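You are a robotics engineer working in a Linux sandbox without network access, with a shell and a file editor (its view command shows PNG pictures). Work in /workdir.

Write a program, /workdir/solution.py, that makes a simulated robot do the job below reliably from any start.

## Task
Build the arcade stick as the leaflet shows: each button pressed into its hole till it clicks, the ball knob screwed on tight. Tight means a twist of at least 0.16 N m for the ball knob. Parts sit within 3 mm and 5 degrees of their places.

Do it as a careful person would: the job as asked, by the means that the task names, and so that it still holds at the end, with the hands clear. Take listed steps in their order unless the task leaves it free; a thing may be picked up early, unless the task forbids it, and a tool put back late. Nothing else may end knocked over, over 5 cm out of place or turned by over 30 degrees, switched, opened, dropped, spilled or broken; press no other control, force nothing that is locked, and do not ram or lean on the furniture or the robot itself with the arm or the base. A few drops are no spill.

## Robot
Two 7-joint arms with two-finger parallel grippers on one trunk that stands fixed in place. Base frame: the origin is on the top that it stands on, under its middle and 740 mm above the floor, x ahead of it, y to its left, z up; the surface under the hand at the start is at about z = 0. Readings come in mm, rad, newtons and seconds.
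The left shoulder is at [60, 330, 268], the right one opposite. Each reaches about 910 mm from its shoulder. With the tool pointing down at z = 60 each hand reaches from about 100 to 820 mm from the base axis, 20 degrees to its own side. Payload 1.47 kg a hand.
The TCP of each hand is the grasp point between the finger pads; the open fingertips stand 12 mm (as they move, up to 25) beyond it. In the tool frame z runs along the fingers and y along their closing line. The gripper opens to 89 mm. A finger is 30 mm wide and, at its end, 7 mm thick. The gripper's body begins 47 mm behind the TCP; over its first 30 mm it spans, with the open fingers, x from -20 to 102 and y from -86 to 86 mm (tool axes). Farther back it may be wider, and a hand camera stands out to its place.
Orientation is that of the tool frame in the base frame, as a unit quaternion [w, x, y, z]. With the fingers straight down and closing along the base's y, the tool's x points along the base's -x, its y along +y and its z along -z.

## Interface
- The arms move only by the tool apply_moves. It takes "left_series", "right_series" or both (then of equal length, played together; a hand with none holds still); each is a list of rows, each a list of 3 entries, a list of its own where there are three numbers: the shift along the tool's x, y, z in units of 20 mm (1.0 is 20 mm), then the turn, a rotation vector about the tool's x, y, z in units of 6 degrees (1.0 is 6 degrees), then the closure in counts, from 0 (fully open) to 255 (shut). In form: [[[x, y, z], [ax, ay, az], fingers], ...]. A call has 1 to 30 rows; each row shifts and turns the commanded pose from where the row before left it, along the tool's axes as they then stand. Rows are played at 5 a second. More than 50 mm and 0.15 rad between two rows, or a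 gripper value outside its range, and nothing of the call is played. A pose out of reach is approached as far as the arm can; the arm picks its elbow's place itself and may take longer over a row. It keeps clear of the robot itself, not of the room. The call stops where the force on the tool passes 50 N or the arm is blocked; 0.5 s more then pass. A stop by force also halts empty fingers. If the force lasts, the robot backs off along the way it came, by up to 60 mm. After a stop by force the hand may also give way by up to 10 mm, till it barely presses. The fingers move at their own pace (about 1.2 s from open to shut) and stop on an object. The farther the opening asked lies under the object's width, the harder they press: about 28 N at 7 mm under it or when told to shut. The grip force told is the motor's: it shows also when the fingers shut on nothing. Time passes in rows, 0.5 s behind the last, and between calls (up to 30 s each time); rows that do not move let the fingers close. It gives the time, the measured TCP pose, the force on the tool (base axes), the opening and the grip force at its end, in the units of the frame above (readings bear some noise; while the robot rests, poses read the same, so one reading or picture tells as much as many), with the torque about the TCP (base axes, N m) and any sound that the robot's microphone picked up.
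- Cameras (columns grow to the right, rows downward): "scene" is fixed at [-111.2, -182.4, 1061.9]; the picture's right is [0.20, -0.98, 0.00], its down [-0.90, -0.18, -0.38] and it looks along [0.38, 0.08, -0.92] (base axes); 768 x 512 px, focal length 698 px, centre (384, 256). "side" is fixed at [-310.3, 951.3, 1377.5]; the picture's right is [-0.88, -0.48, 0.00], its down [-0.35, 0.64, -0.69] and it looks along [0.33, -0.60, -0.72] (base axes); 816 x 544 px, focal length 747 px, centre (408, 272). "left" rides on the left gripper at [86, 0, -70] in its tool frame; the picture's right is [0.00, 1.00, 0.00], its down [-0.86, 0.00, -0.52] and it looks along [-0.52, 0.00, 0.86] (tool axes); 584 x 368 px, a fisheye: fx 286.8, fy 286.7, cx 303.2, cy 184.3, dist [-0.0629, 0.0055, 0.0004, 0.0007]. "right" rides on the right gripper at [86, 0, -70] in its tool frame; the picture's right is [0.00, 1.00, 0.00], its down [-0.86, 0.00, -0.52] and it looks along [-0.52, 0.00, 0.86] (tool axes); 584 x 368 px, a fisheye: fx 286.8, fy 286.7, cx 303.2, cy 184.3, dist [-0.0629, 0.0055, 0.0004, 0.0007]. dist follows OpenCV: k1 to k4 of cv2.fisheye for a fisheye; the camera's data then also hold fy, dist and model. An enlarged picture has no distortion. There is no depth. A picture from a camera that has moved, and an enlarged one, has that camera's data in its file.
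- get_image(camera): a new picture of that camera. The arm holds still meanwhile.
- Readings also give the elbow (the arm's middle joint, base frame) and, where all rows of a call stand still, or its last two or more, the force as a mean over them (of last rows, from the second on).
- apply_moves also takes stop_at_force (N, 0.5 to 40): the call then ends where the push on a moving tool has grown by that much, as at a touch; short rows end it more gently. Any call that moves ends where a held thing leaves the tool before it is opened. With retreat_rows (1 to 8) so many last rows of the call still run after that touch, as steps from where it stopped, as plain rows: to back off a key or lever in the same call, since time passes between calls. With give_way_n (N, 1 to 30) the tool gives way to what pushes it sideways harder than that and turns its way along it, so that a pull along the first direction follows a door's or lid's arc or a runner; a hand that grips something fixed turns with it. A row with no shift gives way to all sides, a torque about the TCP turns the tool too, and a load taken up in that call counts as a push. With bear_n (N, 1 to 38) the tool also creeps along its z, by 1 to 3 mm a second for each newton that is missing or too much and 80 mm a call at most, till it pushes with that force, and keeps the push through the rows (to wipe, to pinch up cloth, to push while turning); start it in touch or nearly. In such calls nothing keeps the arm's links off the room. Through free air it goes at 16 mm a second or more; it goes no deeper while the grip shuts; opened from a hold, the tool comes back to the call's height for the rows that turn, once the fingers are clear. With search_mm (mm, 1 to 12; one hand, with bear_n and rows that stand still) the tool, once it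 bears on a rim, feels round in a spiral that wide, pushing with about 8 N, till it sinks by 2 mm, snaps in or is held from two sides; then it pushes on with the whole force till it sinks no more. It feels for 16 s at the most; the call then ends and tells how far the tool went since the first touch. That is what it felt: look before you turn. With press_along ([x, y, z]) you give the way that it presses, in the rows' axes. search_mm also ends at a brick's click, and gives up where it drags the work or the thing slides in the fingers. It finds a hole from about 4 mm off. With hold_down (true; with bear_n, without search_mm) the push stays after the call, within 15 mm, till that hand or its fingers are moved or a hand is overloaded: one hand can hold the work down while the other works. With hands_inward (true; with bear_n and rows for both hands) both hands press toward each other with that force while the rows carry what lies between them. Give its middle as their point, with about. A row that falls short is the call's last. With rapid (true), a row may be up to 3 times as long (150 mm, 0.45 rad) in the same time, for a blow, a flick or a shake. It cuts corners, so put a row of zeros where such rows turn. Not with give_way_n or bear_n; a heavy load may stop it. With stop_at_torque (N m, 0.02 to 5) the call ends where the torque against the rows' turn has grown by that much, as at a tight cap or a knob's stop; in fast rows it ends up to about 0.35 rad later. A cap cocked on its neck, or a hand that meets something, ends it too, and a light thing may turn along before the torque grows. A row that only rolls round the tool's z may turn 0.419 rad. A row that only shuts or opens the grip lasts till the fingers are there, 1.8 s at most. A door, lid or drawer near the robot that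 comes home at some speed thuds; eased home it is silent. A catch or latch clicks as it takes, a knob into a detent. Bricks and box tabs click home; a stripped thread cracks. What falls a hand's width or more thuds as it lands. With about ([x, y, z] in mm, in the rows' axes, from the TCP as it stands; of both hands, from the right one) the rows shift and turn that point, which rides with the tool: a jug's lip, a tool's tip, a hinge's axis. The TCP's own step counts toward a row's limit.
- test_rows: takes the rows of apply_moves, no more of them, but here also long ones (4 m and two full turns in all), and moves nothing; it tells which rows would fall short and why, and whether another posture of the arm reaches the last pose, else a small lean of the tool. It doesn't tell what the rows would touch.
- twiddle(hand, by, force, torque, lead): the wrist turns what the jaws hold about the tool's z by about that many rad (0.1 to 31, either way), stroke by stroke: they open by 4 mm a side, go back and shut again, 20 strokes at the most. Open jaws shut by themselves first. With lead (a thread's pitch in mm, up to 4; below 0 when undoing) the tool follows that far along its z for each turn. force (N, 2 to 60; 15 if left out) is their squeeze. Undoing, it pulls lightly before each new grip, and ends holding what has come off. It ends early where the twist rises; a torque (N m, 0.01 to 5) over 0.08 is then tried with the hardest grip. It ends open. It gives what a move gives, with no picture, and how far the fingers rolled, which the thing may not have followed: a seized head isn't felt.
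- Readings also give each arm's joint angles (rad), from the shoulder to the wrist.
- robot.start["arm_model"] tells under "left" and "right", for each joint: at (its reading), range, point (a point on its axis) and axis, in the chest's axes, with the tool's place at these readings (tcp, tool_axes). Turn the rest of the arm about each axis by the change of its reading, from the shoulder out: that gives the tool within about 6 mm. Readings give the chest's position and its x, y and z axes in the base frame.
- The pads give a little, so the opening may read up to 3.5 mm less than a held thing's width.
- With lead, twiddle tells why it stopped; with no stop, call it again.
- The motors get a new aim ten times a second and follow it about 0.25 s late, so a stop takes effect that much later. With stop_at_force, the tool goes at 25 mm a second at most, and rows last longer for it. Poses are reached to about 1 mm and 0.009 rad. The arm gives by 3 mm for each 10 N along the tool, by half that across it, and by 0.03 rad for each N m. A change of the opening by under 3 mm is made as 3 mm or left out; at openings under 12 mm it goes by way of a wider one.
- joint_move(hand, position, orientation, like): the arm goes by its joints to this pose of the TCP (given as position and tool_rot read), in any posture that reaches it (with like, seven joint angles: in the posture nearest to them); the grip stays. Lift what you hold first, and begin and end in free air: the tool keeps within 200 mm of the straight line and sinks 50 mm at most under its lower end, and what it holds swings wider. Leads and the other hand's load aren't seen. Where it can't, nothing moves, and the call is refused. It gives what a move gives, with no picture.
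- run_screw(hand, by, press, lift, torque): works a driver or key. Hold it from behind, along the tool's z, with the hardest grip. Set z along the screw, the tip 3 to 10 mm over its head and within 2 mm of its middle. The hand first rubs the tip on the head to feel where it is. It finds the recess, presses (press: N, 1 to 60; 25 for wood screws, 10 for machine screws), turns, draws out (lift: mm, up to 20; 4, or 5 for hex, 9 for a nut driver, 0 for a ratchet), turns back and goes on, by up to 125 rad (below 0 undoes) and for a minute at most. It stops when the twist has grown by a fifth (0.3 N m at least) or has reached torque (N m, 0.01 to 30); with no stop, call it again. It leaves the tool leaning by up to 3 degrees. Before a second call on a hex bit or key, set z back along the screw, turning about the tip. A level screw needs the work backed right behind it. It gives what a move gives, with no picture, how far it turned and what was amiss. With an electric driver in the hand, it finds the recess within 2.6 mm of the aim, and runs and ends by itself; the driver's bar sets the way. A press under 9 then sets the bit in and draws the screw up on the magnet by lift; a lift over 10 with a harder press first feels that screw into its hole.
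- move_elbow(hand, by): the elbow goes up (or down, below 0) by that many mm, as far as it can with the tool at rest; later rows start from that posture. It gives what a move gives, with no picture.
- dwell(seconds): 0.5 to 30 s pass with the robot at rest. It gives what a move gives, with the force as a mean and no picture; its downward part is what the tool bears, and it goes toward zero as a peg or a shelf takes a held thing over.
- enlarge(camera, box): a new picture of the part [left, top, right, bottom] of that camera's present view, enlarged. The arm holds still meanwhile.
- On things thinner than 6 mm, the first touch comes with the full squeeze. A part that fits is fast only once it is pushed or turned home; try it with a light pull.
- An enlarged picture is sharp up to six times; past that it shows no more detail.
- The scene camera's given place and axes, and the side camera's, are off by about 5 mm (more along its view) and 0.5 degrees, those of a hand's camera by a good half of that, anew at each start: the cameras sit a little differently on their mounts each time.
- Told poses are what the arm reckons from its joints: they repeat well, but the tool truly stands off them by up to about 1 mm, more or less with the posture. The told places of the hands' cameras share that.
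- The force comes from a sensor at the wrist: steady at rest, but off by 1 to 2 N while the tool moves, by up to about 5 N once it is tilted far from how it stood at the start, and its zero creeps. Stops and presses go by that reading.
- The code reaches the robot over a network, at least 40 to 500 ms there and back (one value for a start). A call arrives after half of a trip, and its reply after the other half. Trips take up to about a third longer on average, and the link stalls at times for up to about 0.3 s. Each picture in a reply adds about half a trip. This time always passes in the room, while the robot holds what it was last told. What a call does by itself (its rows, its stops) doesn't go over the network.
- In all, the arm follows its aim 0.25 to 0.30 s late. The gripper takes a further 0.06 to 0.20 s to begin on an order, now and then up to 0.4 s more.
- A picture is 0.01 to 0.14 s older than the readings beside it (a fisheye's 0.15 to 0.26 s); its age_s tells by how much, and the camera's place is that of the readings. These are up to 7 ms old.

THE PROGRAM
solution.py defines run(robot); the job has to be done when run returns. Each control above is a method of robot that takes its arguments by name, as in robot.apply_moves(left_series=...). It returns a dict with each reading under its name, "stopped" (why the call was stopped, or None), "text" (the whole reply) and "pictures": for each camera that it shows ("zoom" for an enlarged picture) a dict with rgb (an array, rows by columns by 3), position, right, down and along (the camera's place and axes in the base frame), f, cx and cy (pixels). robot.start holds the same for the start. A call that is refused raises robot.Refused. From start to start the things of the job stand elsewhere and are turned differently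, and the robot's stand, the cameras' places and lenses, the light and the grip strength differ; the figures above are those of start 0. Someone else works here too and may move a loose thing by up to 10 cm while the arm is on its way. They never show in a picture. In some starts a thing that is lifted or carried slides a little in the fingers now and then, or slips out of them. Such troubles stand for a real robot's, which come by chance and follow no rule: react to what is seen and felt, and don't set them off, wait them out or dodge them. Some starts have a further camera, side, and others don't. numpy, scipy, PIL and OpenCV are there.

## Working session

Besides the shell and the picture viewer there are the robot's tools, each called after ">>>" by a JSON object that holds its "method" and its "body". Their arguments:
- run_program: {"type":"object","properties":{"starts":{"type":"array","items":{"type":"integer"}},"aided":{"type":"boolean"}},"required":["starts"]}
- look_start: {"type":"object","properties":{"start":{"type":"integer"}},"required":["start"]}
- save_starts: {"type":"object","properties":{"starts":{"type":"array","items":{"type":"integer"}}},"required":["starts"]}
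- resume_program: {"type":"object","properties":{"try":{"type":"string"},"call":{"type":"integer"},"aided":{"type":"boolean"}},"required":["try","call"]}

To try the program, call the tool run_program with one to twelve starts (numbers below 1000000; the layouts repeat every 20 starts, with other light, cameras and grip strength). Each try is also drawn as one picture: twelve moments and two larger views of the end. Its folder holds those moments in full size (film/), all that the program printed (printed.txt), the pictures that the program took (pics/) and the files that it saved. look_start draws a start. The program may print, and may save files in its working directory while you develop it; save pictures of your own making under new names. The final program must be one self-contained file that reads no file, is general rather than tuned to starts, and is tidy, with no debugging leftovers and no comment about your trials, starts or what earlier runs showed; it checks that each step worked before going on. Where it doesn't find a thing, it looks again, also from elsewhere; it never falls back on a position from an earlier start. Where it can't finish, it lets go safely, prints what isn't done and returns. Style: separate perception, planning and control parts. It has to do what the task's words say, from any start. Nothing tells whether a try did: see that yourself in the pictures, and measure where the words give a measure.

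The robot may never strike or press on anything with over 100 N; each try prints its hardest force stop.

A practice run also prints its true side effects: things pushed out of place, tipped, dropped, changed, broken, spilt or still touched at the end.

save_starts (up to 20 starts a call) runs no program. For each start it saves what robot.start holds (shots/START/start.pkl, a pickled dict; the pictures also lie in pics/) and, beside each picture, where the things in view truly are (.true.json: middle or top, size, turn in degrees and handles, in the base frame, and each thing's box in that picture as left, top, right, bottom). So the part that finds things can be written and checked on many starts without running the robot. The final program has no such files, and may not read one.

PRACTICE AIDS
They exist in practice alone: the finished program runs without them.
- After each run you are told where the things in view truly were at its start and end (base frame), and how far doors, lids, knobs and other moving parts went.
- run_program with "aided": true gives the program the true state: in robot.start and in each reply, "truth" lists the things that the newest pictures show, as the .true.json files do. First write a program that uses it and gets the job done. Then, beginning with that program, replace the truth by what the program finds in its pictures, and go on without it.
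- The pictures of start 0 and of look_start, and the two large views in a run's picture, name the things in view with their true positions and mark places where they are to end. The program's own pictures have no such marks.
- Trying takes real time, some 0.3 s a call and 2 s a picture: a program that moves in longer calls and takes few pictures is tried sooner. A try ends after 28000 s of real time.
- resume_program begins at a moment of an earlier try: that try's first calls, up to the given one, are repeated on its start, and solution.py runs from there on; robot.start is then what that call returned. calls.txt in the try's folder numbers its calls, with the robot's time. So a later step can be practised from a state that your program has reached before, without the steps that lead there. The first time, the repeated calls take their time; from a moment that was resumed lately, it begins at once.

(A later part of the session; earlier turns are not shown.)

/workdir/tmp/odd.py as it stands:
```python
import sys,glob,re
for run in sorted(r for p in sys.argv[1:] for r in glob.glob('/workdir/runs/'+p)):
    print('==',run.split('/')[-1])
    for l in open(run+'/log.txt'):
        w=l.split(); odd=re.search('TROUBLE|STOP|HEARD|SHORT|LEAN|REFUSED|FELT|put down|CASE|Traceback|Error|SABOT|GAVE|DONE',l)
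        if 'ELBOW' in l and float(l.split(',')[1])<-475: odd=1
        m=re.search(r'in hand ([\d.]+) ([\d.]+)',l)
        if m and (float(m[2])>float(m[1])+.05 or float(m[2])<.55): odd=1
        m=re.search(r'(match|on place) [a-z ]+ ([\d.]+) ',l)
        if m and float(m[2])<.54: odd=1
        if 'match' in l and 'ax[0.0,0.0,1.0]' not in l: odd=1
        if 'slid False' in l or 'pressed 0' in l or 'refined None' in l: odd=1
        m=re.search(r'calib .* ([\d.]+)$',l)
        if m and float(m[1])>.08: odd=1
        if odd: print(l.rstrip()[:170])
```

>>> {"method": "run_program", "body": {"starts": [75,60,61,62,63,64,66,67,69,70,71,79]}}

```text
start 75: the program ran to its end; ended at 1134 s after 628 calls; force stops 0; side effects: none; picture: runs/041_start75/film.png
truly, at the start (base frame, mm): shaft sleeve middle [337.0, 396.0, 33.0], turned -90.0 degrees; dust washer middle [337.0, 332.0, 29.0], turned -90.0 degrees; green arcade button middle [215.0, 391.0, 20.0], turned -90.0 degrees; red arcade button middle [215.0, 329.0, 20.0], turned -90.0 degrees; yellow arcade button middle [273.0, 391.0, 20.0], turned -90.0 degrees; blue arcade button middle [273.0, 329.0, 20.0], turned -90.0 degrees; yellow arcade button middle [223.0, -101.0, 20.0], turned -91.0 degrees; blue arcade button middle [230.0, -271.0, 16.0], turned -22.0 degrees; red arcade button middle [281.0, -102.0, 20.0], turned -91.0 degrees; green arcade button middle [290.0, -251.0, 16.0], turned -158.0 degrees; ball knob middle [345.0, -134.0, 37.0], turned -91.0 degrees; sleeve holder middle [277.0, 360.0, 16.0], turned -90.0 degrees; green lead middle [344.0, 620.0, 3.0]; teal t-shirt middle [530.0, 234.0, 46.0], its own corners (two of the hem, then the upper outer ends)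 [[629.0, 191.0, 2.0], [597.0, 210.0, 2.0], [627.0, 273.0, 31.0], [626.0, 260.0, 4.0]], the middle of its top edge [472.0, 255.0, 79.0], 13% lying open; arcade stick case middle [282.0, 110.0, 45.0], turned -90.0 degrees; yellow lead middle [344.0, 690.0, 3.0]
truly, at the end (base frame, mm): shaft sleeve middle [282.0, 198.0, 65.0], turned -90.0 degrees; dust washer middle [282.0, 198.0, 53.0], turned -90.0 degrees; green arcade button middle [311.0, 34.0, 44.0], turned -180.0 degrees; red arcade button middle [297.0, 110.0, 44.0], turned -151.0 degrees; yellow arcade button middle [272.0, 73.0, 44.0], turned -45.0 degrees; blue arcade button middle [265.0, -5.0, 44.0], turned -117.0 degrees; yellow arcade button middle [311.0, 73.0, 44.0], turned -91.0 degrees; blue arcade button middle [304.0, -5.0, 44.0], turned 10.0 degrees; red arcade button middle [258.0, 110.0, 44.0], turned -45.0 degrees; green arcade button middle [272.0, 34.0, 44.0], turned -145.0 degrees; ball knob middle [282.0, 198.0, 97.0], turned -95.0 degrees; sleeve holder middle [276.0, 360.0, 16.0], turned -90.0 degrees; blue lead middle [344.0, -495.0, 3.0]; blue jack plug middle [217.0, -473.0, 7.0], turned 94.0 degrees; blue jack plug middle [217.0, -517.0, 7.0], turned -94.0 degrees; green jack plug middle [217.0, 598.0, 7.0], turned -101.0 degrees
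The arcade stick is built.

start 60: the program ran to its end; ended at 1018 s after 623 calls; force stops 0; side effects: none; picture: runs/041_start60/film.png
truly, at the start (base frame, mm): shaft sleeve middle [337.0, 196.0, 33.0], turned -90.0 degrees; dust washer middle [337.0, 132.0, 29.0], turned -90.0 degrees; green arcade button middle [215.0, 191.0, 20.0], turned -90.0 degrees; red arcade button middle [215.0, 129.0, 20.0], turned -90.0 degrees; yellow arcade button middle [238.0, 247.0, 16.0], turned -34.0 degrees; blue arcade button middle [273.0, 129.0, 20.0], turned -90.0 degrees; yellow arcade button middle [215.0, -309.0, 20.0], turned -90.0 degrees; blue arcade button middle [284.0, -464.0, 16.0], turned 23.0 degrees; red arcade button middle [273.0, -309.0, 20.0], turned -90.0 degrees; green arcade button middle [226.0, -421.0, 16.0], turned 84.0 degrees; ball knob middle [337.0, -340.0, 37.0], turned -90.0 degrees; arcade stick leaflet middle [517.0, -357.0, 133.0], turned -91.0 degrees; ball holder middle [277.0, -340.0, 14.0], turned -90.0 degrees; arcade stick case middle [282.0, -90.0, 45.0], turned -90.0 degrees; sleeve holder middle [277.0, 160.0, 16.0], turned -90.0 degrees; teal t-shirt middle [530.0, 34.0, 46.0], its own corners (two of the hem, then the upper outer ends) [[629.0, -9.0, 2.0], [597.0, 10.0, 2.0], [627.0, 73.0, 31.0], [626.0, 60.0, 4.0]], the middle of its top edge [472.0, 55.0, 79.0], 13% lying open
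truly, at the end (base frame, mm): shaft sleeve middle [282.0, -2.0, 65.0], turned -90.0 degrees; dust washer middle [282.0, -2.0, 53.0], turned -90.0 degrees; green arcade button middle [311.0, -166.0, 44.0], turned -91.0 degrees; red arcade button middle [297.0, -90.0, 44.0], turned -128.0 degrees; yellow arcade button middle [272.0, -127.0, 44.0], turned -35.0 degrees; blue arcade button middle [265.0, -205.0, 44.0], turned -90.0 degrees; yellow arcade button middle [311.0, -127.0, 44.0], turned -45.0 degrees; blue arcade button middle [304.0, -205.0, 44.0], turned 26.0 degrees; red arcade button middle [258.0, -90.0, 44.0], turned -47.0 degrees; green arcade button middle [272.0, -166.0, 44.0], turned -126.0 degrees; ball knob middle [282.0, -2.0, 97.0], turned -88.0 degrees; green lead middle [344.0, 420.0, 3.0]; ball holder middle [277.0, -340.0, 14.0], turned -90.0 degrees; green jack plug middle [217.0, 398.0, 7.0], turned -101.0 degrees; green jack plug middle [217.0, 442.0, 7.0], turned -111.0 degrees; arcade stick leaflet middle [517.0, -357.0, 133.0], turned -91.0 degrees
The arcade stick is built.

start 61: the program ran to its end; ended at 1083 s after 627 calls; force stops 0; side effects: none; picture: runs/041_start61/film.png
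truly, at the start (base frame, mm): shaft sleeve middle [337.0, 346.0, 33.0], turned -90.0 degrees; dust washer middle [337.0, 282.0, 29.0], turned -90.0 degrees; green arcade button middle [215.0, 341.0, 20.0], turned -90.0 degrees; red arcade button middle [215.0, 279.0, 20.0], turned -90.0 degrees; yellow arcade button middle [281.0, 401.0, 16.0], turned 130.0 degrees; blue arcade button middle [273.0, 279.0, 20.0], turned -90.0 degrees; yellow arcade button middle [213.0, -147.0, 20.0], turned -94.0 degrees; blue arcade button middle [208.0, -209.0, 20.0], turned -94.0 degrees; red arcade button middle [309.0, -296.0, 16.0], turned -23.0 degrees; green arcade button middle [238.0, -302.0, 16.0], turned 27.0 degrees; ball knob middle [332.0, -187.0, 37.0], turned -94.0 degrees; sleeve holder middle [277.0, 310.0, 16.0], turned -90.0 degrees; arcade stick case middle [282.0, 60.0, 45.0], turned -90.0 degrees; arcade stick leaflet middle [577.0, -193.0, 133.0], turned -84.0 degrees; teal t-shirt middle [530.0, 184.0, 46.0], its own corners (two of the hem, then the upper outer ends) [[629.0, 141.0, 2.0], [597.0, 160.0, 2.0], [627.0, 223.0, 31.0], [626.0, 210.0, 4.0]], the middle of its top edge [472.0, 205.0, 79.0], 13% lying open; ball holder middle [272.0, -183.0, 14.0], turned -94.0 degrees
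truly, at the end (base frame, mm): shaft sleeve middle [282.0, 148.0, 65.0], turned -97.0 degrees; dust washer middle [282.0, 148.0, 53.0], turned -90.0 degrees; green arcade button middle [311.0, -16.0, 44.0], turned -144.0 degrees; red arcade button middle [297.0, 60.0, 44.0], turned -152.0 degrees; yellow arcade button middle [272.0, 23.0, 44.0], turned 133.0 degrees; blue arcade button middle [265.0, -55.0, 44.0], turned -90.0 degrees; yellow arcade button middle [311.0, 23.0, 44.0], turned -96.0 degrees; blue arcade button middle [304.0, -55.0, 44.0], turned -79.0 degrees; red arcade button middle [258.0, 60.0, 44.0], turned -26.0 degrees; green arcade button middle [272.0, -16.0, 44.0], turned 57.0 degrees; ball knob middle [282.0, 148.0, 97.0], turned -92.0 degrees; sleeve holder middle [277.0, 310.0, 16.0], turned -90.0 degrees; blue jack plug middle [217.0, -523.0, 7.0], turned 94.0 degrees; blue lead middle [344.0, -545.0, 3.0]; green jack plug middle [217.0, 548.0, 7.0], turned -101.0 degrees; green lead middle [344.0, 570.0, 3.0]
The arcade stick is built.

start 62: the program ran to its end; ended at 1083 s after 630 calls; force stops 0; side effects: none; picture: runs/041_start62/film.png
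truly, at the start (base frame, mm): shaft sleeve middle [338.0, 281.0, 33.0], turned -90.0 degrees; dust washer middle [338.0, 217.0, 29.0], turned -90.0 degrees; green arcade button middle [216.0, 276.0, 20.0], turned -90.0 degrees; red arcade button middle [216.0, 214.0, 20.0], turned -90.0 degrees; yellow arcade button middle [267.0, 354.0, 16.0], turned 114.0 degrees; blue arcade button middle [275.0, 276.0, 20.0], turned 142.0 degrees; yellow arcade button middle [215.0, -209.0, 20.0], turned -90.0 degrees; blue arcade button middle [215.0, -271.0, 20.0], turned -90.0 degrees; red arcade button middle [273.0, -209.0, 20.0], turned -90.0 degrees; green arcade button middle [254.0, -360.0, 16.0], turned -58.0 degrees; ball knob middle [337.0, -240.0, 37.0], turned -90.0 degrees; arcade stick leaflet middle [527.0, -292.0, 133.0], turned -97.0 degrees; teal t-shirt middle [530.0, 134.0, 46.0], its own corners (two of the hem, then the upper outer ends) [[629.0, 91.0, 2.0], [597.0, 110.0, 2.0], [627.0, 173.0, 31.0], [626.0, 160.0, 4.0]], the middle of its top edge [472.0, 155.0, 79.0], 13% lying open; sleeve holder middle [278.0, 245.0, 16.0], turned -90.0 degrees; ball holder middle [277.0, -240.0, 14.0], turned -90.0 degrees; arcade stick case middle [282.0, 10.0, 45.0], turned -90.0 degrees
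truly, at the end (base frame, mm): shaft sleeve middle [283.0, 98.0, 65.0], turned -90.0 degrees; dust washer middle [282.0, 98.0, 53.0], turned -90.0 degrees; green arcade button middle [311.0, -66.0, 44.0], turned -138.0 degrees; red arcade button middle [297.0, 10.0, 44.0], turned -91.0 degrees; yellow arcade button middle [272.0, -27.0, 44.0], turned 70.0 degrees; blue arcade button middle [265.0, -105.0, 44.0], turned 142.0 degrees; yellow arcade button middle [311.0, -27.0, 44.0], turned -89.0 degrees; blue arcade button middle [304.0, -105.0, 44.0], turned -46.0 degrees; red arcade button middle [258.0, 10.0, 44.0], turned -45.0 degrees; green arcade button middle [272.0, -66.0, 44.0], turned -12.0 degrees; ball knob middle [282.0, 98.0, 97.0], turned -89.0 degrees; green jack plug middle [217.0, 498.0, 7.0], turned -101.0 degrees; green lead middle [344.0, 520.0, 3.0]; green jack plug middle [217.0, 542.0, 7.0], turned -111.0 degrees; arcade stick leaflet middle [527.0, -292.0, 133.0], turned -97.0 degrees; sleeve holder middle [279.0, 245.0, 16.0], turned -90.0 degrees
The arcade stick is built.

start 63: the program ran to its end; ended at 1127 s after 622 calls; force stops 0; side effects: none; picture: runs/041_start63/film.png
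truly, at the start (base frame, mm): shaft sleeve middle [337.0, 343.0, 33.0], turned -85.0 degrees; dust washer middle [342.0, 279.0, 29.0], turned -85.0 degrees; green arcade button middle [216.0, 327.0, 20.0], turned -85.0 degrees; red arcade button middle [221.0, 265.0, 20.0], turned -85.0 degrees; yellow arcade button middle [273.0, 332.0, 20.0], turned -85.0 degrees; blue arcade button middle [259.0, 403.0, 16.0], turned -112.0 degrees; yellow arcade button middle [222.0, -155.0, 20.0], turned -88.0 degrees; blue arcade button middle [297.0, -324.0, 16.0], turned 80.0 degrees; red arcade button middle [279.0, -153.0, 20.0], turned -88.0 degrees; green arcade button middle [282.0, -215.0, 20.0], turned -88.0 degrees; ball knob middle [345.0, -181.0, 37.0], turned -88.0 degrees; arcade stick leaflet middle [533.0, -150.0, 133.0], turned -97.0 degrees; sleeve holder middle [280.0, 302.0, 16.0], turned -85.0 degrees; arcade stick case middle [282.0, 60.0, 45.0], turned -90.0 degrees; ball holder middle [285.0, -183.0, 14.0], turned -88.0 degrees; teal t-shirt middle [530.0, 184.0, 46.0], its own corners (two of the hem, then the upper outer ends) [[629.0, 141.0, 2.0], [597.0, 160.0, 2.0], [627.0, 223.0, 31.0], [626.0, 210.0, 4.0]], the middle of its top edge [472.0, 205.0, 79.0], 13% lying open
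truly, at the end (base frame, mm): shaft sleeve middle [282.0, 148.0, 65.0], turned -90.0 degrees; dust washer middle [282.0, 147.0, 53.0], turned -88.0 degrees; green arcade button middle [311.0, -16.0, 44.0], turned -144.0 degrees; red arcade button middle [297.0, 60.0, 44.0], turned -118.0 degrees; yellow arcade button middle [272.0, 23.0, 44.0], turned -133.0 degrees; blue arcade button middle [265.0, -55.0, 44.0], turned -152.0 degrees; yellow arcade button middle [311.0, 23.0, 44.0], turned -85.0 degrees; blue arcade button middle [304.0, -55.0, 44.0], turned 81.0 degrees; red arcade button middle [258.0, 60.0, 44.0], turned -45.0 degrees; green arcade button middle [272.0, -16.0, 44.0], turned -87.0 degrees; ball knob middle [282.0, 148.0, 97.0], turned -86.0 degrees; sleeve holder middle [280.0, 302.0, 16.0], turned -85.0 degrees; blue jack plug middle [217.0, -523.0, 7.0], turned 94.0 degrees; blue lead middle [344.0, -545.0, 3.0]; green jack plug middle [217.0, 548.0, 7.0], turned -101.0 degrees; green lead middle [344.0, 570.0, 3.0]
The arcade stick is built.

start 64: the program ran to its end; ended at 1093 s after 632 calls; force stops 0; side effects: none; picture: runs/041_start64/film.png
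truly, at the start (base frame, mm): shaft sleeve middle [337.0, 346.0, 33.0], turned -90.0 degrees; dust washer middle [337.0, 282.0, 29.0], turned -90.0 degrees; green arcade button middle [215.0, 341.0, 20.0], turned -90.0 degrees; red arcade button middle [215.0, 279.0, 20.0], turned -90.0 degrees; yellow arcade button middle [271.0, 399.0, 16.0], turned -88.0 degrees; blue arcade button middle [274.0, 341.0, 20.0], turned 87.0 degrees; yellow arcade button middle [215.0, -159.0, 20.0], turned -90.0 degrees; blue arcade button middle [246.0, -310.0, 16.0], turned 23.0 degrees; red arcade button middle [273.0, -159.0, 20.0], turned -90.0 degrees; green arcade button middle [273.0, -221.0, 20.0], turned -90.0 degrees; ball knob middle [337.0, -190.0, 37.0], turned -90.0 degrees; arcade stick leaflet middle [520.0, -185.0, 133.0], turned -89.0 degrees; teal t-shirt middle [530.0, 184.0, 46.0], its own corners (two of the hem, then the upper outer ends) [[629.0, 141.0, 2.0], [597.0, 160.0, 2.0], [627.0, 223.0, 31.0], [626.0, 210.0, 4.0]], the middle of its top edge [472.0, 205.0, 79.0], 13% lying open; arcade stick case middle [282.0, 60.0, 45.0], turned -90.0 degrees; green lead middle [344.0, 570.0, 3.0]; sleeve holder middle [277.0, 310.0, 16.0], turned -90.0 degrees
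truly, at the end (base frame, mm): shaft sleeve middle [282.0, 148.0, 65.0], turned -90.0 degrees; dust washer middle [282.0, 148.0, 53.0], turned -90.0 degrees; green arcade button middle [311.0, -16.0, 44.0], turned -152.0 degrees; red arcade button middle [297.0, 60.0, 44.0], turned -149.0 degrees; yellow arcade button middle [272.0, 23.0, 44.0], turned -81.0 degrees; blue arcade button middle [265.0, -55.0, 44.0], turned 59.0 degrees; yellow arcade button middle [311.0, 23.0, 44.0], turned -82.0 degrees; blue arcade button middle [304.0, -55.0, 44.0], turned 80.0 degrees; red arcade button middle [258.0, 60.0, 44.0], turned -45.0 degrees; green arcade button middle [272.0, -16.0, 44.0], turned -90.0 degrees; ball knob middle [282.0, 148.0, 97.0], turned 80.0 degrees; sleeve holder middle [275.0, 309.0, 16.0], turned -90.0 degrees; blue jack plug middle [217.0, -523.0, 7.0], turned 94.0 degrees; blue lead middle [344.0, -545.0, 3.0]; green jack plug middle [217.0, 548.0, 7.0], turned -101.0 degrees; green lead middle [344.0, 570.0, 3.0]
The arcade stick is built.

start 66: the program ran to its end; ended at 1130 s after 634 calls; force stops 0; side effects: none; picture: runs/041_start66/film.png
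truly, at the start (base frame, mm): shaft sleeve middle [337.0, 296.0, 33.0], turned -90.0 degrees; dust washer middle [337.0, 232.0, 29.0], turned -90.0 degrees; green arcade button middle [215.0, 291.0, 20.0], turned -90.0 degrees; red arcade button middle [215.0, 229.0, 20.0], turned -90.0 degrees; yellow arcade button middle [273.0, 291.0, 20.0], turned -90.0 degrees; blue arcade button middle [273.0, 229.0, 20.0], turned -90.0 degrees; yellow arcade button middle [236.0, -352.0, 16.0], turned -131.0 degrees; blue arcade button middle [316.0, -351.0, 16.0], turned 153.0 degrees; red arcade button middle [273.0, -209.0, 20.0], turned -90.0 degrees; green arcade button middle [273.0, -271.0, 20.0], turned -90.0 degrees; ball knob middle [337.0, -240.0, 37.0], turned -90.0 degrees; teal t-shirt middle [530.0, 134.0, 46.0], its own corners (two of the hem, then the upper outer ends) [[629.0, 91.0, 2.0], [597.0, 110.0, 2.0], [627.0, 173.0, 31.0], [626.0, 160.0, 4.0]], the middle of its top edge [472.0, 155.0, 79.0], 13% lying open; arcade stick leaflet middle [547.0, -220.0, 133.0], turned -87.0 degrees; sleeve holder middle [277.0, 260.0, 16.0], turned -90.0 degrees; ball holder middle [277.0, -240.0, 14.0], turned -90.0 degrees; arcade stick case middle [282.0, 10.0, 45.0], turned -90.0 degrees
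truly, at the end (base frame, mm): shaft sleeve middle [282.0, 98.0, 65.0], turned -90.0 degrees; dust washer middle [282.0, 98.0, 53.0], turned -90.0 degrees; green arcade button middle [311.0, -66.0, 44.0], turned -118.0 degrees; red arcade button middle [297.0, 10.0, 44.0], turned -137.0 degrees; yellow arcade button middle [272.0, -27.0, 44.0], turned -135.0 degrees; blue arcade button middle [265.0, -105.0, 44.0], turned -90.0 degrees; yellow arcade button middle [311.0, -27.0, 44.0], turned -72.0 degrees; blue arcade button middle [304.0, -105.0, 44.0], turned 152.0 degrees; red arcade button middle [258.0, 10.0, 44.0], turned -90.0 degrees; green arcade button middle [272.0, -66.0, 44.0], turned -90.0 degrees; ball knob middle [282.0, 98.0, 97.0], turned -90.0 degrees; green jack plug middle [217.0, 498.0, 7.0], turned -101.0 degrees; green lead middle [344.0, 520.0, 3.0]; sleeve holder middle [277.0, 260.0, 16.0], turned -90.0 degrees; green jack plug middle [217.0, 542.0, 7.0], turned -111.0 degrees; ball holder middle [277.0, -240.0, 14.0], turned -90.0 degrees
The arcade stick is built.

start 67: the program ran to its end; ended at 1148 s after 630 calls; force stops 0; side effects: none; picture: runs/041_start67/film.png
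truly, at the start (base frame, mm): shaft sleeve middle [337.0, 196.0, 33.0], turned -90.0 degrees; dust washer middle [337.0, 132.0, 29.0], turned -90.0 degrees; green arcade button middle [215.0, 191.0, 20.0], turned -90.0 degrees; red arcade button middle [215.0, 129.0, 20.0], turned -90.0 degrees; yellow arcade button middle [273.0, 191.0, 20.0], turned -90.0 degrees; blue arcade button middle [273.0, 129.0, 20.0], turned -90.0 degrees; yellow arcade button middle [215.0, -309.0, 20.0], turned -90.0 degrees; blue arcade button middle [297.0, -450.0, 16.0], turned 83.0 degrees; red arcade button middle [273.0, -309.0, 20.0], turned -90.0 degrees; green arcade button middle [238.0, -424.0, 16.0], turned 37.0 degrees; ball knob middle [337.0, -340.0, 37.0], turned -90.0 degrees; arcade stick leaflet middle [555.0, -304.0, 133.0], turned -99.0 degrees; ball holder middle [277.0, -340.0, 14.0], turned -90.0 degrees; arcade stick case middle [282.0, -90.0, 45.0], turned -90.0 degrees; sleeve holder middle [277.0, 160.0, 16.0], turned -90.0 degrees; teal t-shirt middle [530.0, 34.0, 46.0], its own corners (two of the hem, then the upper outer ends) [[629.0, -9.0, 2.0], [597.0, 10.0, 2.0], [627.0, 73.0, 31.0], [626.0, 60.0, 4.0]], the middle of its top edge [472.0, 55.0, 79.0], 13% lying open
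truly, at the end (base frame, mm): shaft sleeve middle [282.0, -2.0, 65.0], turned -86.0 degrees; dust washer middle [282.0, -3.0, 53.0], turned -90.0 degrees; green arcade button middle [311.0, -166.0, 44.0], turned -90.0 degrees; red arcade button middle [297.0, -90.0, 44.0], turned -125.0 degrees; yellow arcade button middle [272.0, -127.0, 44.0], turned -45.0 degrees; blue arcade button middle [265.0, -205.0, 44.0], turned -90.0 degrees; yellow arcade button middle [311.0, -127.0, 44.0], turned -45.0 degrees; blue arcade button middle [304.0, -205.0, 44.0], turned 81.0 degrees; red arcade button middle [258.0, -90.0, 44.0], turned -44.0 degrees; green arcade button middle [272.0, -166.0, 44.0], turned 141.0 degrees; ball knob middle [282.0, -2.0, 97.0], turned -88.0 degrees; green lead middle [344.0, 420.0, 3.0]; ball holder middle [277.0, -340.0, 14.0], turned -90.0 degrees; green jack plug middle [217.0, 398.0, 7.0], turned -101.0 degrees; green jack plug middle [217.0, 442.0, 7.0], turned -111.0 degrees; yellow lead middle [344.0, 490.0, 3.0]
The arcade stick is built.

start 69: the program ran to its end; ended at 1168 s after 622 calls; force stops 0; side effects: none; picture: runs/041_start69/film.png
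truly, at the start (base frame, mm): shaft sleeve middle [337.0, 246.0, 33.0], turned -90.0 degrees; dust washer middle [337.0, 182.0, 29.0], turned -90.0 degrees; green arcade button middle [215.0, 241.0, 20.0], turned -90.0 degrees; red arcade button middle [215.0, 179.0, 20.0], turned -90.0 degrees; yellow arcade button middle [273.0, 241.0, 20.0], turned -90.0 degrees; blue arcade button middle [232.0, 295.0, 16.0], turned -120.0 degrees; yellow arcade button middle [223.0, -250.0, 20.0], turned -91.0 degrees; blue arcade button middle [256.0, -376.0, 16.0], turned -6.0 degrees; red arcade button middle [281.0, -250.0, 20.0], turned -91.0 degrees; green arcade button middle [281.0, -312.0, 20.0], turned -91.0 degrees; ball knob middle [345.0, -282.0, 37.0], turned -91.0 degrees; sleeve holder middle [277.0, 210.0, 16.0], turned -90.0 degrees; teal t-shirt middle [530.0, 84.0, 46.0], its own corners (two of the hem, then the upper outer ends) [[629.0, 41.0, 2.0], [597.0, 60.0, 2.0], [627.0, 123.0, 31.0], [626.0, 110.0, 4.0]], the middle of its top edge [472.0, 105.0, 79.0], 13% lying open; arcade stick leaflet middle [558.0, -306.0, 133.0], turned -96.0 degrees; ball holder middle [285.0, -281.0, 14.0], turned -91.0 degrees; arcade stick case middle [282.0, -40.0, 45.0], turned -90.0 degrees
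truly, at the end (base frame, mm): shaft sleeve middle [282.0, 48.0, 65.0], turned -90.0 degrees; dust washer middle [282.0, 47.0, 53.0], turned -90.0 degrees; green arcade button middle [311.0, -116.0, 44.0], turned -102.0 degrees; red arcade button middle [297.0, -40.0, 44.0], turned -99.0 degrees; yellow arcade button middle [272.0, -77.0, 44.0], turned -90.0 degrees; blue arcade button middle [265.0, -155.0, 44.0], turned -117.0 degrees; yellow arcade button middle [311.0, -77.0, 44.0], turned -38.0 degrees; blue arcade button middle [304.0, -155.0, 44.0], turned 99.0 degrees; red arcade button middle [258.0, -40.0, 44.0], turned -44.0 degrees; green arcade button middle [272.0, -116.0, 44.0], turned -90.0 degrees; ball knob middle [282.0, 48.0, 97.0], turned -91.0 degrees; ball holder middle [285.0, -281.0, 14.0], turned -91.0 degrees; arcade stick leaflet middle [558.0, -306.0, 133.0], turned -96.0 degrees; sleeve holder middle [276.0, 210.0, 16.0], turned -90.0 degrees; blue jack plug middle [217.0, -623.0, 7.0], turned 94.0 degrees; blue lead middle [344.0, -645.0, 3.0]
The arcade stick is built.

start 70: the program ran to its end; ended at 1121 s after 650 calls; force stops 0; side effects: none; picture: runs/041_start70/film.png
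truly, at the start (base frame, mm): shaft sleeve middle [337.0, 346.0, 33.0], turned -90.0 degrees; dust washer middle [337.0, 282.0, 29.0], turned -90.0 degrees; green arcade button middle [215.0, 341.0, 20.0], turned -90.0 degrees; red arcade button middle [215.0, 279.0, 20.0], turned -90.0 degrees; yellow arcade button middle [273.0, 341.0, 20.0], turned -90.0 degrees; blue arcade button middle [273.0, 279.0, 20.0], turned -90.0 degrees; yellow arcade button middle [241.0, -316.0, 16.0], turned 165.0 degrees; blue arcade button middle [215.0, -221.0, 20.0], turned -90.0 degrees; red arcade button middle [273.0, -159.0, 20.0], turned -90.0 degrees; green arcade button middle [315.0, -324.0, 16.0], turned -28.0 degrees; ball knob middle [337.0, -190.0, 37.0], turned -90.0 degrees; arcade stick leaflet middle [566.0, -155.0, 133.0], turned -85.0 degrees; teal t-shirt middle [530.0, 184.0, 46.0], its own corners (two of the hem, then the upper outer ends) [[629.0, 141.0, 2.0], [597.0, 160.0, 2.0], [627.0, 223.0, 31.0], [626.0, 210.0, 4.0]], the middle of its top edge [472.0, 205.0, 79.0], 13% lying open; arcade stick case middle [282.0, 60.0, 45.0], turned -90.0 degrees; sleeve holder middle [277.0, 310.0, 16.0], turned -90.0 degrees; ball holder middle [277.0, -190.0, 14.0], turned -90.0 degrees
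truly, at the end (base frame, mm): shaft sleeve middle [282.0, 148.0, 65.0], turned -90.0 degrees; dust washer middle [281.0, 148.0, 53.0], turned -90.0 degrees; green arcade button middle [311.0, -16.0, 44.0], turned -153.0 degrees; red arcade button middle [297.0, 60.0, 44.0], turned -153.0 degrees; yellow arcade button middle [272.0, 23.0, 44.0], turned -135.0 degrees; blue arcade button middle [265.0, -55.0, 44.0], turned -90.0 degrees; yellow arcade button middle [311.0, 23.0, 44.0], turned -153.0 degrees; blue arcade button middle [304.0, -55.0, 44.0], turned -76.0 degrees; red arcade button middle [258.0, 60.0, 44.0], turned -90.0 degrees; green arcade button middle [272.0, -16.0, 44.0], turned -90.0 degrees; ball knob middle [282.0, 148.0, 97.0], turned -90.0 degrees; sleeve holder middle [277.0, 310.0, 16.0], turned -90.0 degrees; blue jack plug middle [217.0, -523.0, 7.0], turned 94.0 degrees; blue lead middle [344.0, -545.0, 3.0]; green jack plug middle [217.0, 548.0, 7.0], turned -101.0 degrees; green lead middle [344.0, 570.0, 3.0]
The arcade stick is built.

start 71: the program ran to its end; ended at 1097 s after 622 calls; force stops 0; side effects: none; picture: runs/041_start71/film.png
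truly, at the start (base frame, mm): shaft sleeve middle [344.0, 329.0, 33.0], turned -94.0 degrees; dust washer middle [340.0, 265.0, 29.0], turned -94.0 degrees; green arcade button middle [222.0, 332.0, 20.0], turned -94.0 degrees; red arcade button middle [218.0, 270.0, 20.0], turned -94.0 degrees; yellow arcade button middle [280.0, 328.0, 20.0], turned -94.0 degrees; blue arcade button middle [280.0, 397.0, 16.0], turned -135.0 degrees; yellow arcade button middle [215.0, -159.0, 20.0], turned -90.0 degrees; blue arcade button middle [215.0, -221.0, 20.0], turned -90.0 degrees; red arcade button middle [273.0, -159.0, 20.0], turned -90.0 degrees; green arcade button middle [258.0, -311.0, 16.0], turned 41.0 degrees; ball knob middle [337.0, -190.0, 37.0], turned -90.0 degrees; arcade stick leaflet middle [551.0, -156.0, 133.0], turned -79.0 degrees; teal t-shirt middle [530.0, 184.0, 46.0], its own corners (two of the hem, then the upper outer ends) [[629.0, 141.0, 2.0], [597.0, 160.0, 2.0], [627.0, 223.0, 31.0], [626.0, 210.0, 4.0]], the middle of its top edge [472.0, 205.0, 79.0], 13% lying open; sleeve holder middle [282.0, 297.0, 16.0], turned -94.0 degrees; arcade stick case middle [282.0, 60.0, 45.0], turned -90.0 degrees; ball holder middle [277.0, -190.0, 14.0], turned -90.0 degrees
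truly, at the end (base frame, mm): shaft sleeve middle [282.0, 148.0, 65.0], turned -90.0 degrees; dust washer middle [283.0, 148.0, 53.0], turned -91.0 degrees; green arcade button middle [311.0, -16.0, 44.0], turned -168.0 degrees; red arcade button middle [297.0, 60.0, 44.0], turned -137.0 degrees; yellow arcade button middle [272.0, 23.0, 44.0], turned -97.0 degrees; blue arcade button middle [265.0, -55.0, 44.0], turned -136.0 degrees; yellow arcade button middle [311.0, 23.0, 44.0], turned -89.0 degrees; blue arcade button middle [304.0, -55.0, 44.0], turned -79.0 degrees; red arcade button middle [258.0, 60.0, 44.0], turned -45.0 degrees; green arcade button middle [272.0, -16.0, 44.0], turned 74.0 degrees; ball knob middle [282.0, 148.0, 97.0], turned -89.0 degrees; sleeve holder middle [282.0, 297.0, 16.0], turned -94.0 degrees; blue jack plug middle [217.0, -523.0, 7.0], turned 94.0 degrees; blue lead middle [344.0, -545.0, 3.0]; green jack plug middle [217.0, 548.0, 7.0], turned -101.0 degrees; green lead middle [344.0, 570.0, 3.0]
The arcade stick is built.

start 79: the program ran to its end; ended at 1697 s after 958 calls; force stops 0; side effects: none; picture: runs/041_start79/film.png
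truly, at the start (base frame, mm): shaft sleeve middle [337.0, 296.0, 33.0], turned -90.0 degrees; dust washer middle [337.0, 232.0, 29.0], turned -90.0 degrees; green arcade button middle [215.0, 291.0, 20.0], turned -90.0 degrees; red arcade button middle [215.0, 229.0, 20.0], turned -90.0 degrees; yellow arcade button middle [272.0, 342.0, 16.0], turned -3.0 degrees; blue arcade button middle [273.0, 229.0, 20.0], turned -90.0 degrees; yellow arcade button middle [215.0, -209.0, 20.0], turned -90.0 degrees; blue arcade button middle [247.0, -366.0, 16.0], turned 48.0 degrees; red arcade button middle [273.0, -209.0, 20.0], turned -90.0 degrees; green arcade button middle [273.0, -271.0, 20.0], turned -90.0 degrees; ball knob middle [337.0, -240.0, 37.0], turned -90.0 degrees; teal t-shirt middle [530.0, 134.0, 46.0], its own corners (two of the hem, then the upper outer ends) [[629.0, 91.0, 2.0], [597.0, 110.0, 2.0], [627.0, 173.0, 31.0], [626.0, 160.0, 4.0]], the middle of its top edge [472.0, 155.0, 79.0], 13% lying open; sleeve holder middle [277.0, 260.0, 16.0], turned -90.0 degrees; arcade stick case middle [282.0, 10.0, 45.0], turned -90.0 degrees; arcade stick leaflet middle [532.0, -261.0, 133.0], turned -96.0 degrees; ball holder middle [277.0, -240.0, 14.0], turned -90.0 degrees
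truly, at the end (base frame, mm): shaft sleeve middle [281.0, 98.0, 65.0], turned -90.0 degrees; dust washer middle [281.0, 98.0, 53.0], turned -90.0 degrees; green arcade button middle [311.0, -65.0, 44.0], turned -118.0 degrees; red arcade button middle [296.0, 11.0, 44.0], turned -135.0 degrees; yellow arcade button middle [272.0, -26.0, 44.0], turned -32.0 degrees; blue arcade button middle [265.0, -104.0, 44.0], turned -90.0 degrees; yellow arcade button middle [311.0, -26.0, 44.0], turned -89.0 degrees; blue arcade button middle [304.0, -104.0, 44.0], turned 104.0 degrees; red arcade button middle [257.0, 11.0, 44.0], turned -44.0 degrees; green arcade button middle [272.0, -65.0, 44.0], turned -90.0 degrees; ball knob middle [281.0, 99.0, 97.0], turned 24.0 degrees; green jack plug middle [217.0, 498.0, 7.0], turned -101.0 degrees; green lead middle [344.0, 520.0, 3.0]; sleeve holder middle [276.0, 260.0, 16.0], turned -90.0 degrees; ball holder middle [277.0, -240.0, 14.0], turned -90.0 degrees; blue jack plug middle [217.0, -573.0, 7.0], turned 94.0 degrees
The arcade stick is built.
```

```bash
cd /workdir; python3 tmp/odd.py '041_*' | grep -v DONE
```

```text
== 041_start60
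== 041_start61
== 041_start62
#313 451s match green button 0.53 green button@[216.38,275.81,4.0]ax[0.0,0.0,1.0]
== 041_start63
== 041_start64
== 041_start66
== 041_start67
#330 500s match green button 0.49 green button@[215.18,190.4,4.0]ax[0.0,0.0,1.0]
#536 831s match dust washer 0.53 dust washer@[336.78,132.31,28.0]ax[0.0,0.0,1.0]
== 041_start69
#316 496s match green button 0.53 green button@[213.75,240.96,4.0]ax[0.0,0.0,1.0]
== 041_start70
#269 392s TROUBLE the fingers missed the green button
#282 406s on place green button 0.31 [0.4,2.4,-1.8]
== 041_start71
== 041_start75
#65 98s in hand 0.38 0.62 [0.05,-0.0,3.2]
== 041_start79
#319 476s match green button 0.52 green button@[214.45,290.37,4.0]ax[0.0,0.0,1.0]
#612 956s   STOP twiddle the grip shut on nothing
#613 958s   STOP twiddle the jaws are shut, and hold nothing
#614 960s   STOP twiddle the jaws are shut, and hold nothing
#615 962s   STOP twiddle the jaws are shut, and hold nothing
#616 965s   STOP twiddle the jaws are shut, and hold nothing
#618 967s TROUBLE the ball knob did not come tight
#632 986s on place ball knob 0.04 [-2.4,2.15,5.05]
#658 1031s match ball knob 0.5 ball knob@[197.23,190.62,16.67]ax[-0.63,-0.78,0.02]
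#670 1052s put down [343.86,123.72,92.8] -90.0 15.0 85.11
#699 1101s put down [343.86,133.68,75.77] 90.0 65.0 0.14
#745 1183s FELT 88.8 None
#757 1212s FELT 88.8 None
#769 1242s FELT 88.7 None
#769 1242s TROUBLE the ball knob did not find its way
#773 1246s put down [343.17,121.8,80.71] 90.0 0.0 0.11
#788 1266s on place ball knob 0.16 [-1.9,0.95,7.35]
#811 1300s put down [343.17,134.63,74.33] 90.0 70.0 0.22
#844 1351s put down [343.17,134.03,74.33] 90.0 70.0 0.29
#859 1374s match ball knob 0.71 ball knob@[352.49,118.6,80.89]ax[-0.69,0.18,-0.7]
#872 1394s put down [343.17,128.12,80.85] 90.0 30.0 84.4
#905 1445s put down [343.17,133.98,75.78] 90.0 65.0 0.47
```

```bash
cd /workdir && awk '{n=substr($1,2)+0} n>=575' runs/041_start79/log.txt | cut -c1-220; sed -n '596,620p' runs/041_start79/calls.txt | cut -c1-200
```

```text
#596 908s bores ((0.03,[-0.11,0.99,0.09]),(0.03,[-0.02,1.0,0.09]))
#596 908s match ball knob 0.74 ball knob@[336.67,-240.05,20.0]ax[0.0,0.0,1.0]
#600 918s grasp [336.67,-240.05,49.38] -90.0 0.0 11.5 0.0
#603 924s gripped 34.6 [0.13,-0.25,0.12] [-0.55,-0.48,0.23]
#608 930s refined [0.27,-0.86,0.0]
#609 930s in hand 0.79 0.79 [-0.45,-0.25,1.15]
#611 934s lowered [-0.06,0.78,86.0] [0.1,1.0,-2.1]
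#611 934s off centre [0.22,-0.0,-0.25] 0.16
#612 956s   STOP twiddle the grip shut on nothing
#613 958s   STOP twiddle the jaws are shut, and hold nothing
#614 960s   STOP twiddle the jaws are shut, and hold nothing
#615 962s   STOP twiddle the jaws are shut, and hold nothing
#616 965s   STOP twiddle the jaws are shut, and hold nothing
#616 965s twisted False the jaws are shut, and hold nothing
#618 967s TROUBLE the ball knob did not come tight
#632 986s on place ball knob 0.04 [-2.4,2.15,5.05]
#658 1031s bores ((0.28,[0.63,0.78,-0.02]),(0.1,[-0.3,0.94,0.14]))
#658 1031s match ball knob 0.5 ball knob@[197.23,190.62,16.67]ax[-0.63,-0.78,0.02]
#662 1039s grasp [186.62,177.99,40.71] -89.99 20.0 1.93 77.28
#665 1045s gripped 34.3 [0.08,-0.19,-0.01] [0.04,0.39,-0.02]
#670 1052s put down [343.86,123.72,92.8] -90.0 15.0 85.11
#672 1058s   touched at [0.84,-0.52,-0.6]
#685 1078s bores ((0.1,[0.48,-0.73,0.49]),(0.08,[0.77,-0.6,0.23]))
#685 1078s match ball knob 0.72 ball knob@[344.08,120.85,52.0]ax[0.0,0.0,1.0]
#689 1086s grasp [341.46,117.69,81.26] 50.39 20.0 11.07 0.21
#692 1092s gripped 34.3 [-0.36,0.01,0.44] [0.21,0.01,0.26]
#699 1101s put down [343.86,133.68,75.77] 90.0 65.0 0.14
#701 1106s   touched at [0.64,0.32,0.33]
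#714 1124s bores ((0.09,[-0.74,-0.66,-0.13]),(0.09,[0.78,-0.57,0.25]))
#714 1124s match ball knob 0.72 ball knob@[349.5,120.61,52.0]ax[0.0,0.0,1.0]
#718 1133s grasp [349.5,120.61,81.38] 90.0 0.0 11.5 0.0
#721 1139s gripped 34.0 [0.2,-0.01,-0.68] [0.2,0.05,0.14]
#726 1144s refined [-0.82,0.63,0.0]
#727 1144s in hand 0.76 0.77 [0.7,0.45,-1.15]
#733 1153s lowered [0.94,-0.19,88.9] [0.1,-0.1,0.7]
#737 1157s refined [0.0,-0.02,0.0]
#738 1157s in hand 0.74 0.76 [0.7,0.7,-1.4]
#744 1166s lowered [-0.46,0.33,88.8] [0.3,0.0,0.6]
#745 1183s FELT 88.8 None
#749 1186s refined [-0.17,0.04,0.0]
#750 1186s in hand 0.74 0.76 [0.7,0.7,-1.4]
#756 1195s lowered [0.91,-0.09,88.9] [-0.3,0.2,0.4]
#757 1212s FELT 88.8 None
#761 1216s refined [0.3,-0.21,0.0]
#762 1216s in hand 0.76 0.76 [1.15,0.45,-1.4]
#768 1225s lowered [0.11,-0.68,88.6] [-0.1,0.1,0.5]
#769 1242s FELT 88.7 None
#769 1242s TROUBLE the ball knob did not find its way
#773 1246s put down [343.17,121.8,80.71] 90.0 0.0 0.11
#775 1251s   touched at [0.03,-0.0,-0.01]
#788 1266s on place ball knob 0.16 [-1.9,0.95,7.35]
#797 1277s bores ((0.1,[0.48,-0.73,0.49]),(0.09,[0.74,-0.64,0.21]))
#797 1277s match ball knob 0.7 ball knob@[342.83,122.32,52.0]ax[0.0,0.0,1.0]
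#801 1285s grasp [340.19,119.18,81.26] 50.0 20.0 11.09 0.21
#804 1290s gripped 34.3 [0.41,-0.18,0.54] [0.03,-0.21,0.31]
#811 1300s put down [343.17,134.63,74.33] 90.0 70.0 0.22
#813 1304s   touched at [0.73,0.17,2.27]
#826 1322s bores ((0.13,[-0.77,-0.63,-0.13]),(0.12,[0.72,-0.66,0.2]))
#826 1322s match ball knob 0.7 ball knob@[341.73,116.73,52.0]ax[0.0,0.0,1.0]
#830 1330s grasp [341.73,112.63,81.26] 90.0 20.0 11.09 0.21
#837 1342s gripped 34.3 [-0.23,-0.53,-0.06] [0.12,0.0,0.19]
#844 1351s put down [343.17,134.03,74.33] 90.0 70.0 0.29
#846 1356s   touched at [0.13,0.07,0.27]
#859 1374s bores ((0.19,[0.53,-0.19,0.83]),(0.51,[0.69,-0.18,0.7]))
#859 1374s match ball knob 0.71 ball knob@[352.49,118.6,80.89]ax[-0.69,0.18,-0.7]
#863 1381s grasp [336.45,122.85,81.26] -14.85 20.0 10.96 0.27
#866 1387s gripped 34.0 [-0.45,-0.05,0.04] [0.19,-0.02,0.46]
#872 1394s put down [343.17,128.12,80.85] 90.0 30.0 84.4
#874 1399s   touched at [0.83,0.08,0.45]
#887 1416s bores ((0.13,[-0.74,-0.66,-0.14]),(0.09,[0.72,-0.66,0.2]))
#887 1416s match ball knob 0.71 ball knob@[335.71,121.82,52.0]ax[0.0,0.0,1.0]
#891 1424s grasp [335.7,117.72,81.26] 89.87 20.0 11.07 0.21
#898 1435s gripped 34.0 [-0.3,-0.42,0.34] [0.16,0.04,-0.03]
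#905 1445s put down [343.17,133.98,75.78] 90.0 65.0 0.47
#907 1450s   touched at [0.43,0.52,0.42]
#920 1467s bores ((0.11,[0.48,-0.72,0.49]),(0.09,[0.79,-0.55,0.28]))
#920 1467s match ball knob 0.71 ball knob@[344.69,121.2,52.0]ax[0.0,0.0,1.0]
#924 1477s grasp [344.69,121.2,81.38] 90.0 0.0 11.5 0.0
#931 1487s gripped 34.0 [-0.49,0.9,0.22] [0.22,-0.07,-0.19]
#936 1492s refined [-0.11,0.27,0.0]
#937 1492s in hand 0.79 0.79 [0.95,0.45,-0.95]
#943 1501s lowered [0.33,0.22,86.6] [1.1,-1.3,-2.1]
#943 1501s off centre [0.9,0.0,-0.2] 0.0
#947 1683s twisted True the twist at the wrist rose to the torque asked for
#956 1693s on place ball knob 0.72 [-0.45,0.0,-0.15]
#956 1693s DONE ball knob
596 907.9 s enlarge
597 915.7 s apply_moves
598 916.7 s joint_move
599 917.9 s dwell
600 918.1 s test_rows
601 919.8 s apply_moves
602 922.3 s apply_moves
603 923.6 s apply_moves
604 925.1 s apply_moves
605 926.6 s apply_moves
606 928.6 s joint_move
607 929.8 s dwell
608 930.0 s enlarge
609 930.3 s enlarge
610 931.8 s apply_moves
611 933.6 s apply_moves
612 955.7 s twiddle
613 957.9 s twiddle
614 960.1 s twiddle
615 962.3 s twiddle
616 964.6 s twiddle
617 966.1 s apply_moves
618 967.4 s apply_moves
619 968.7 s apply_moves
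620 970.6 s joint_move
```

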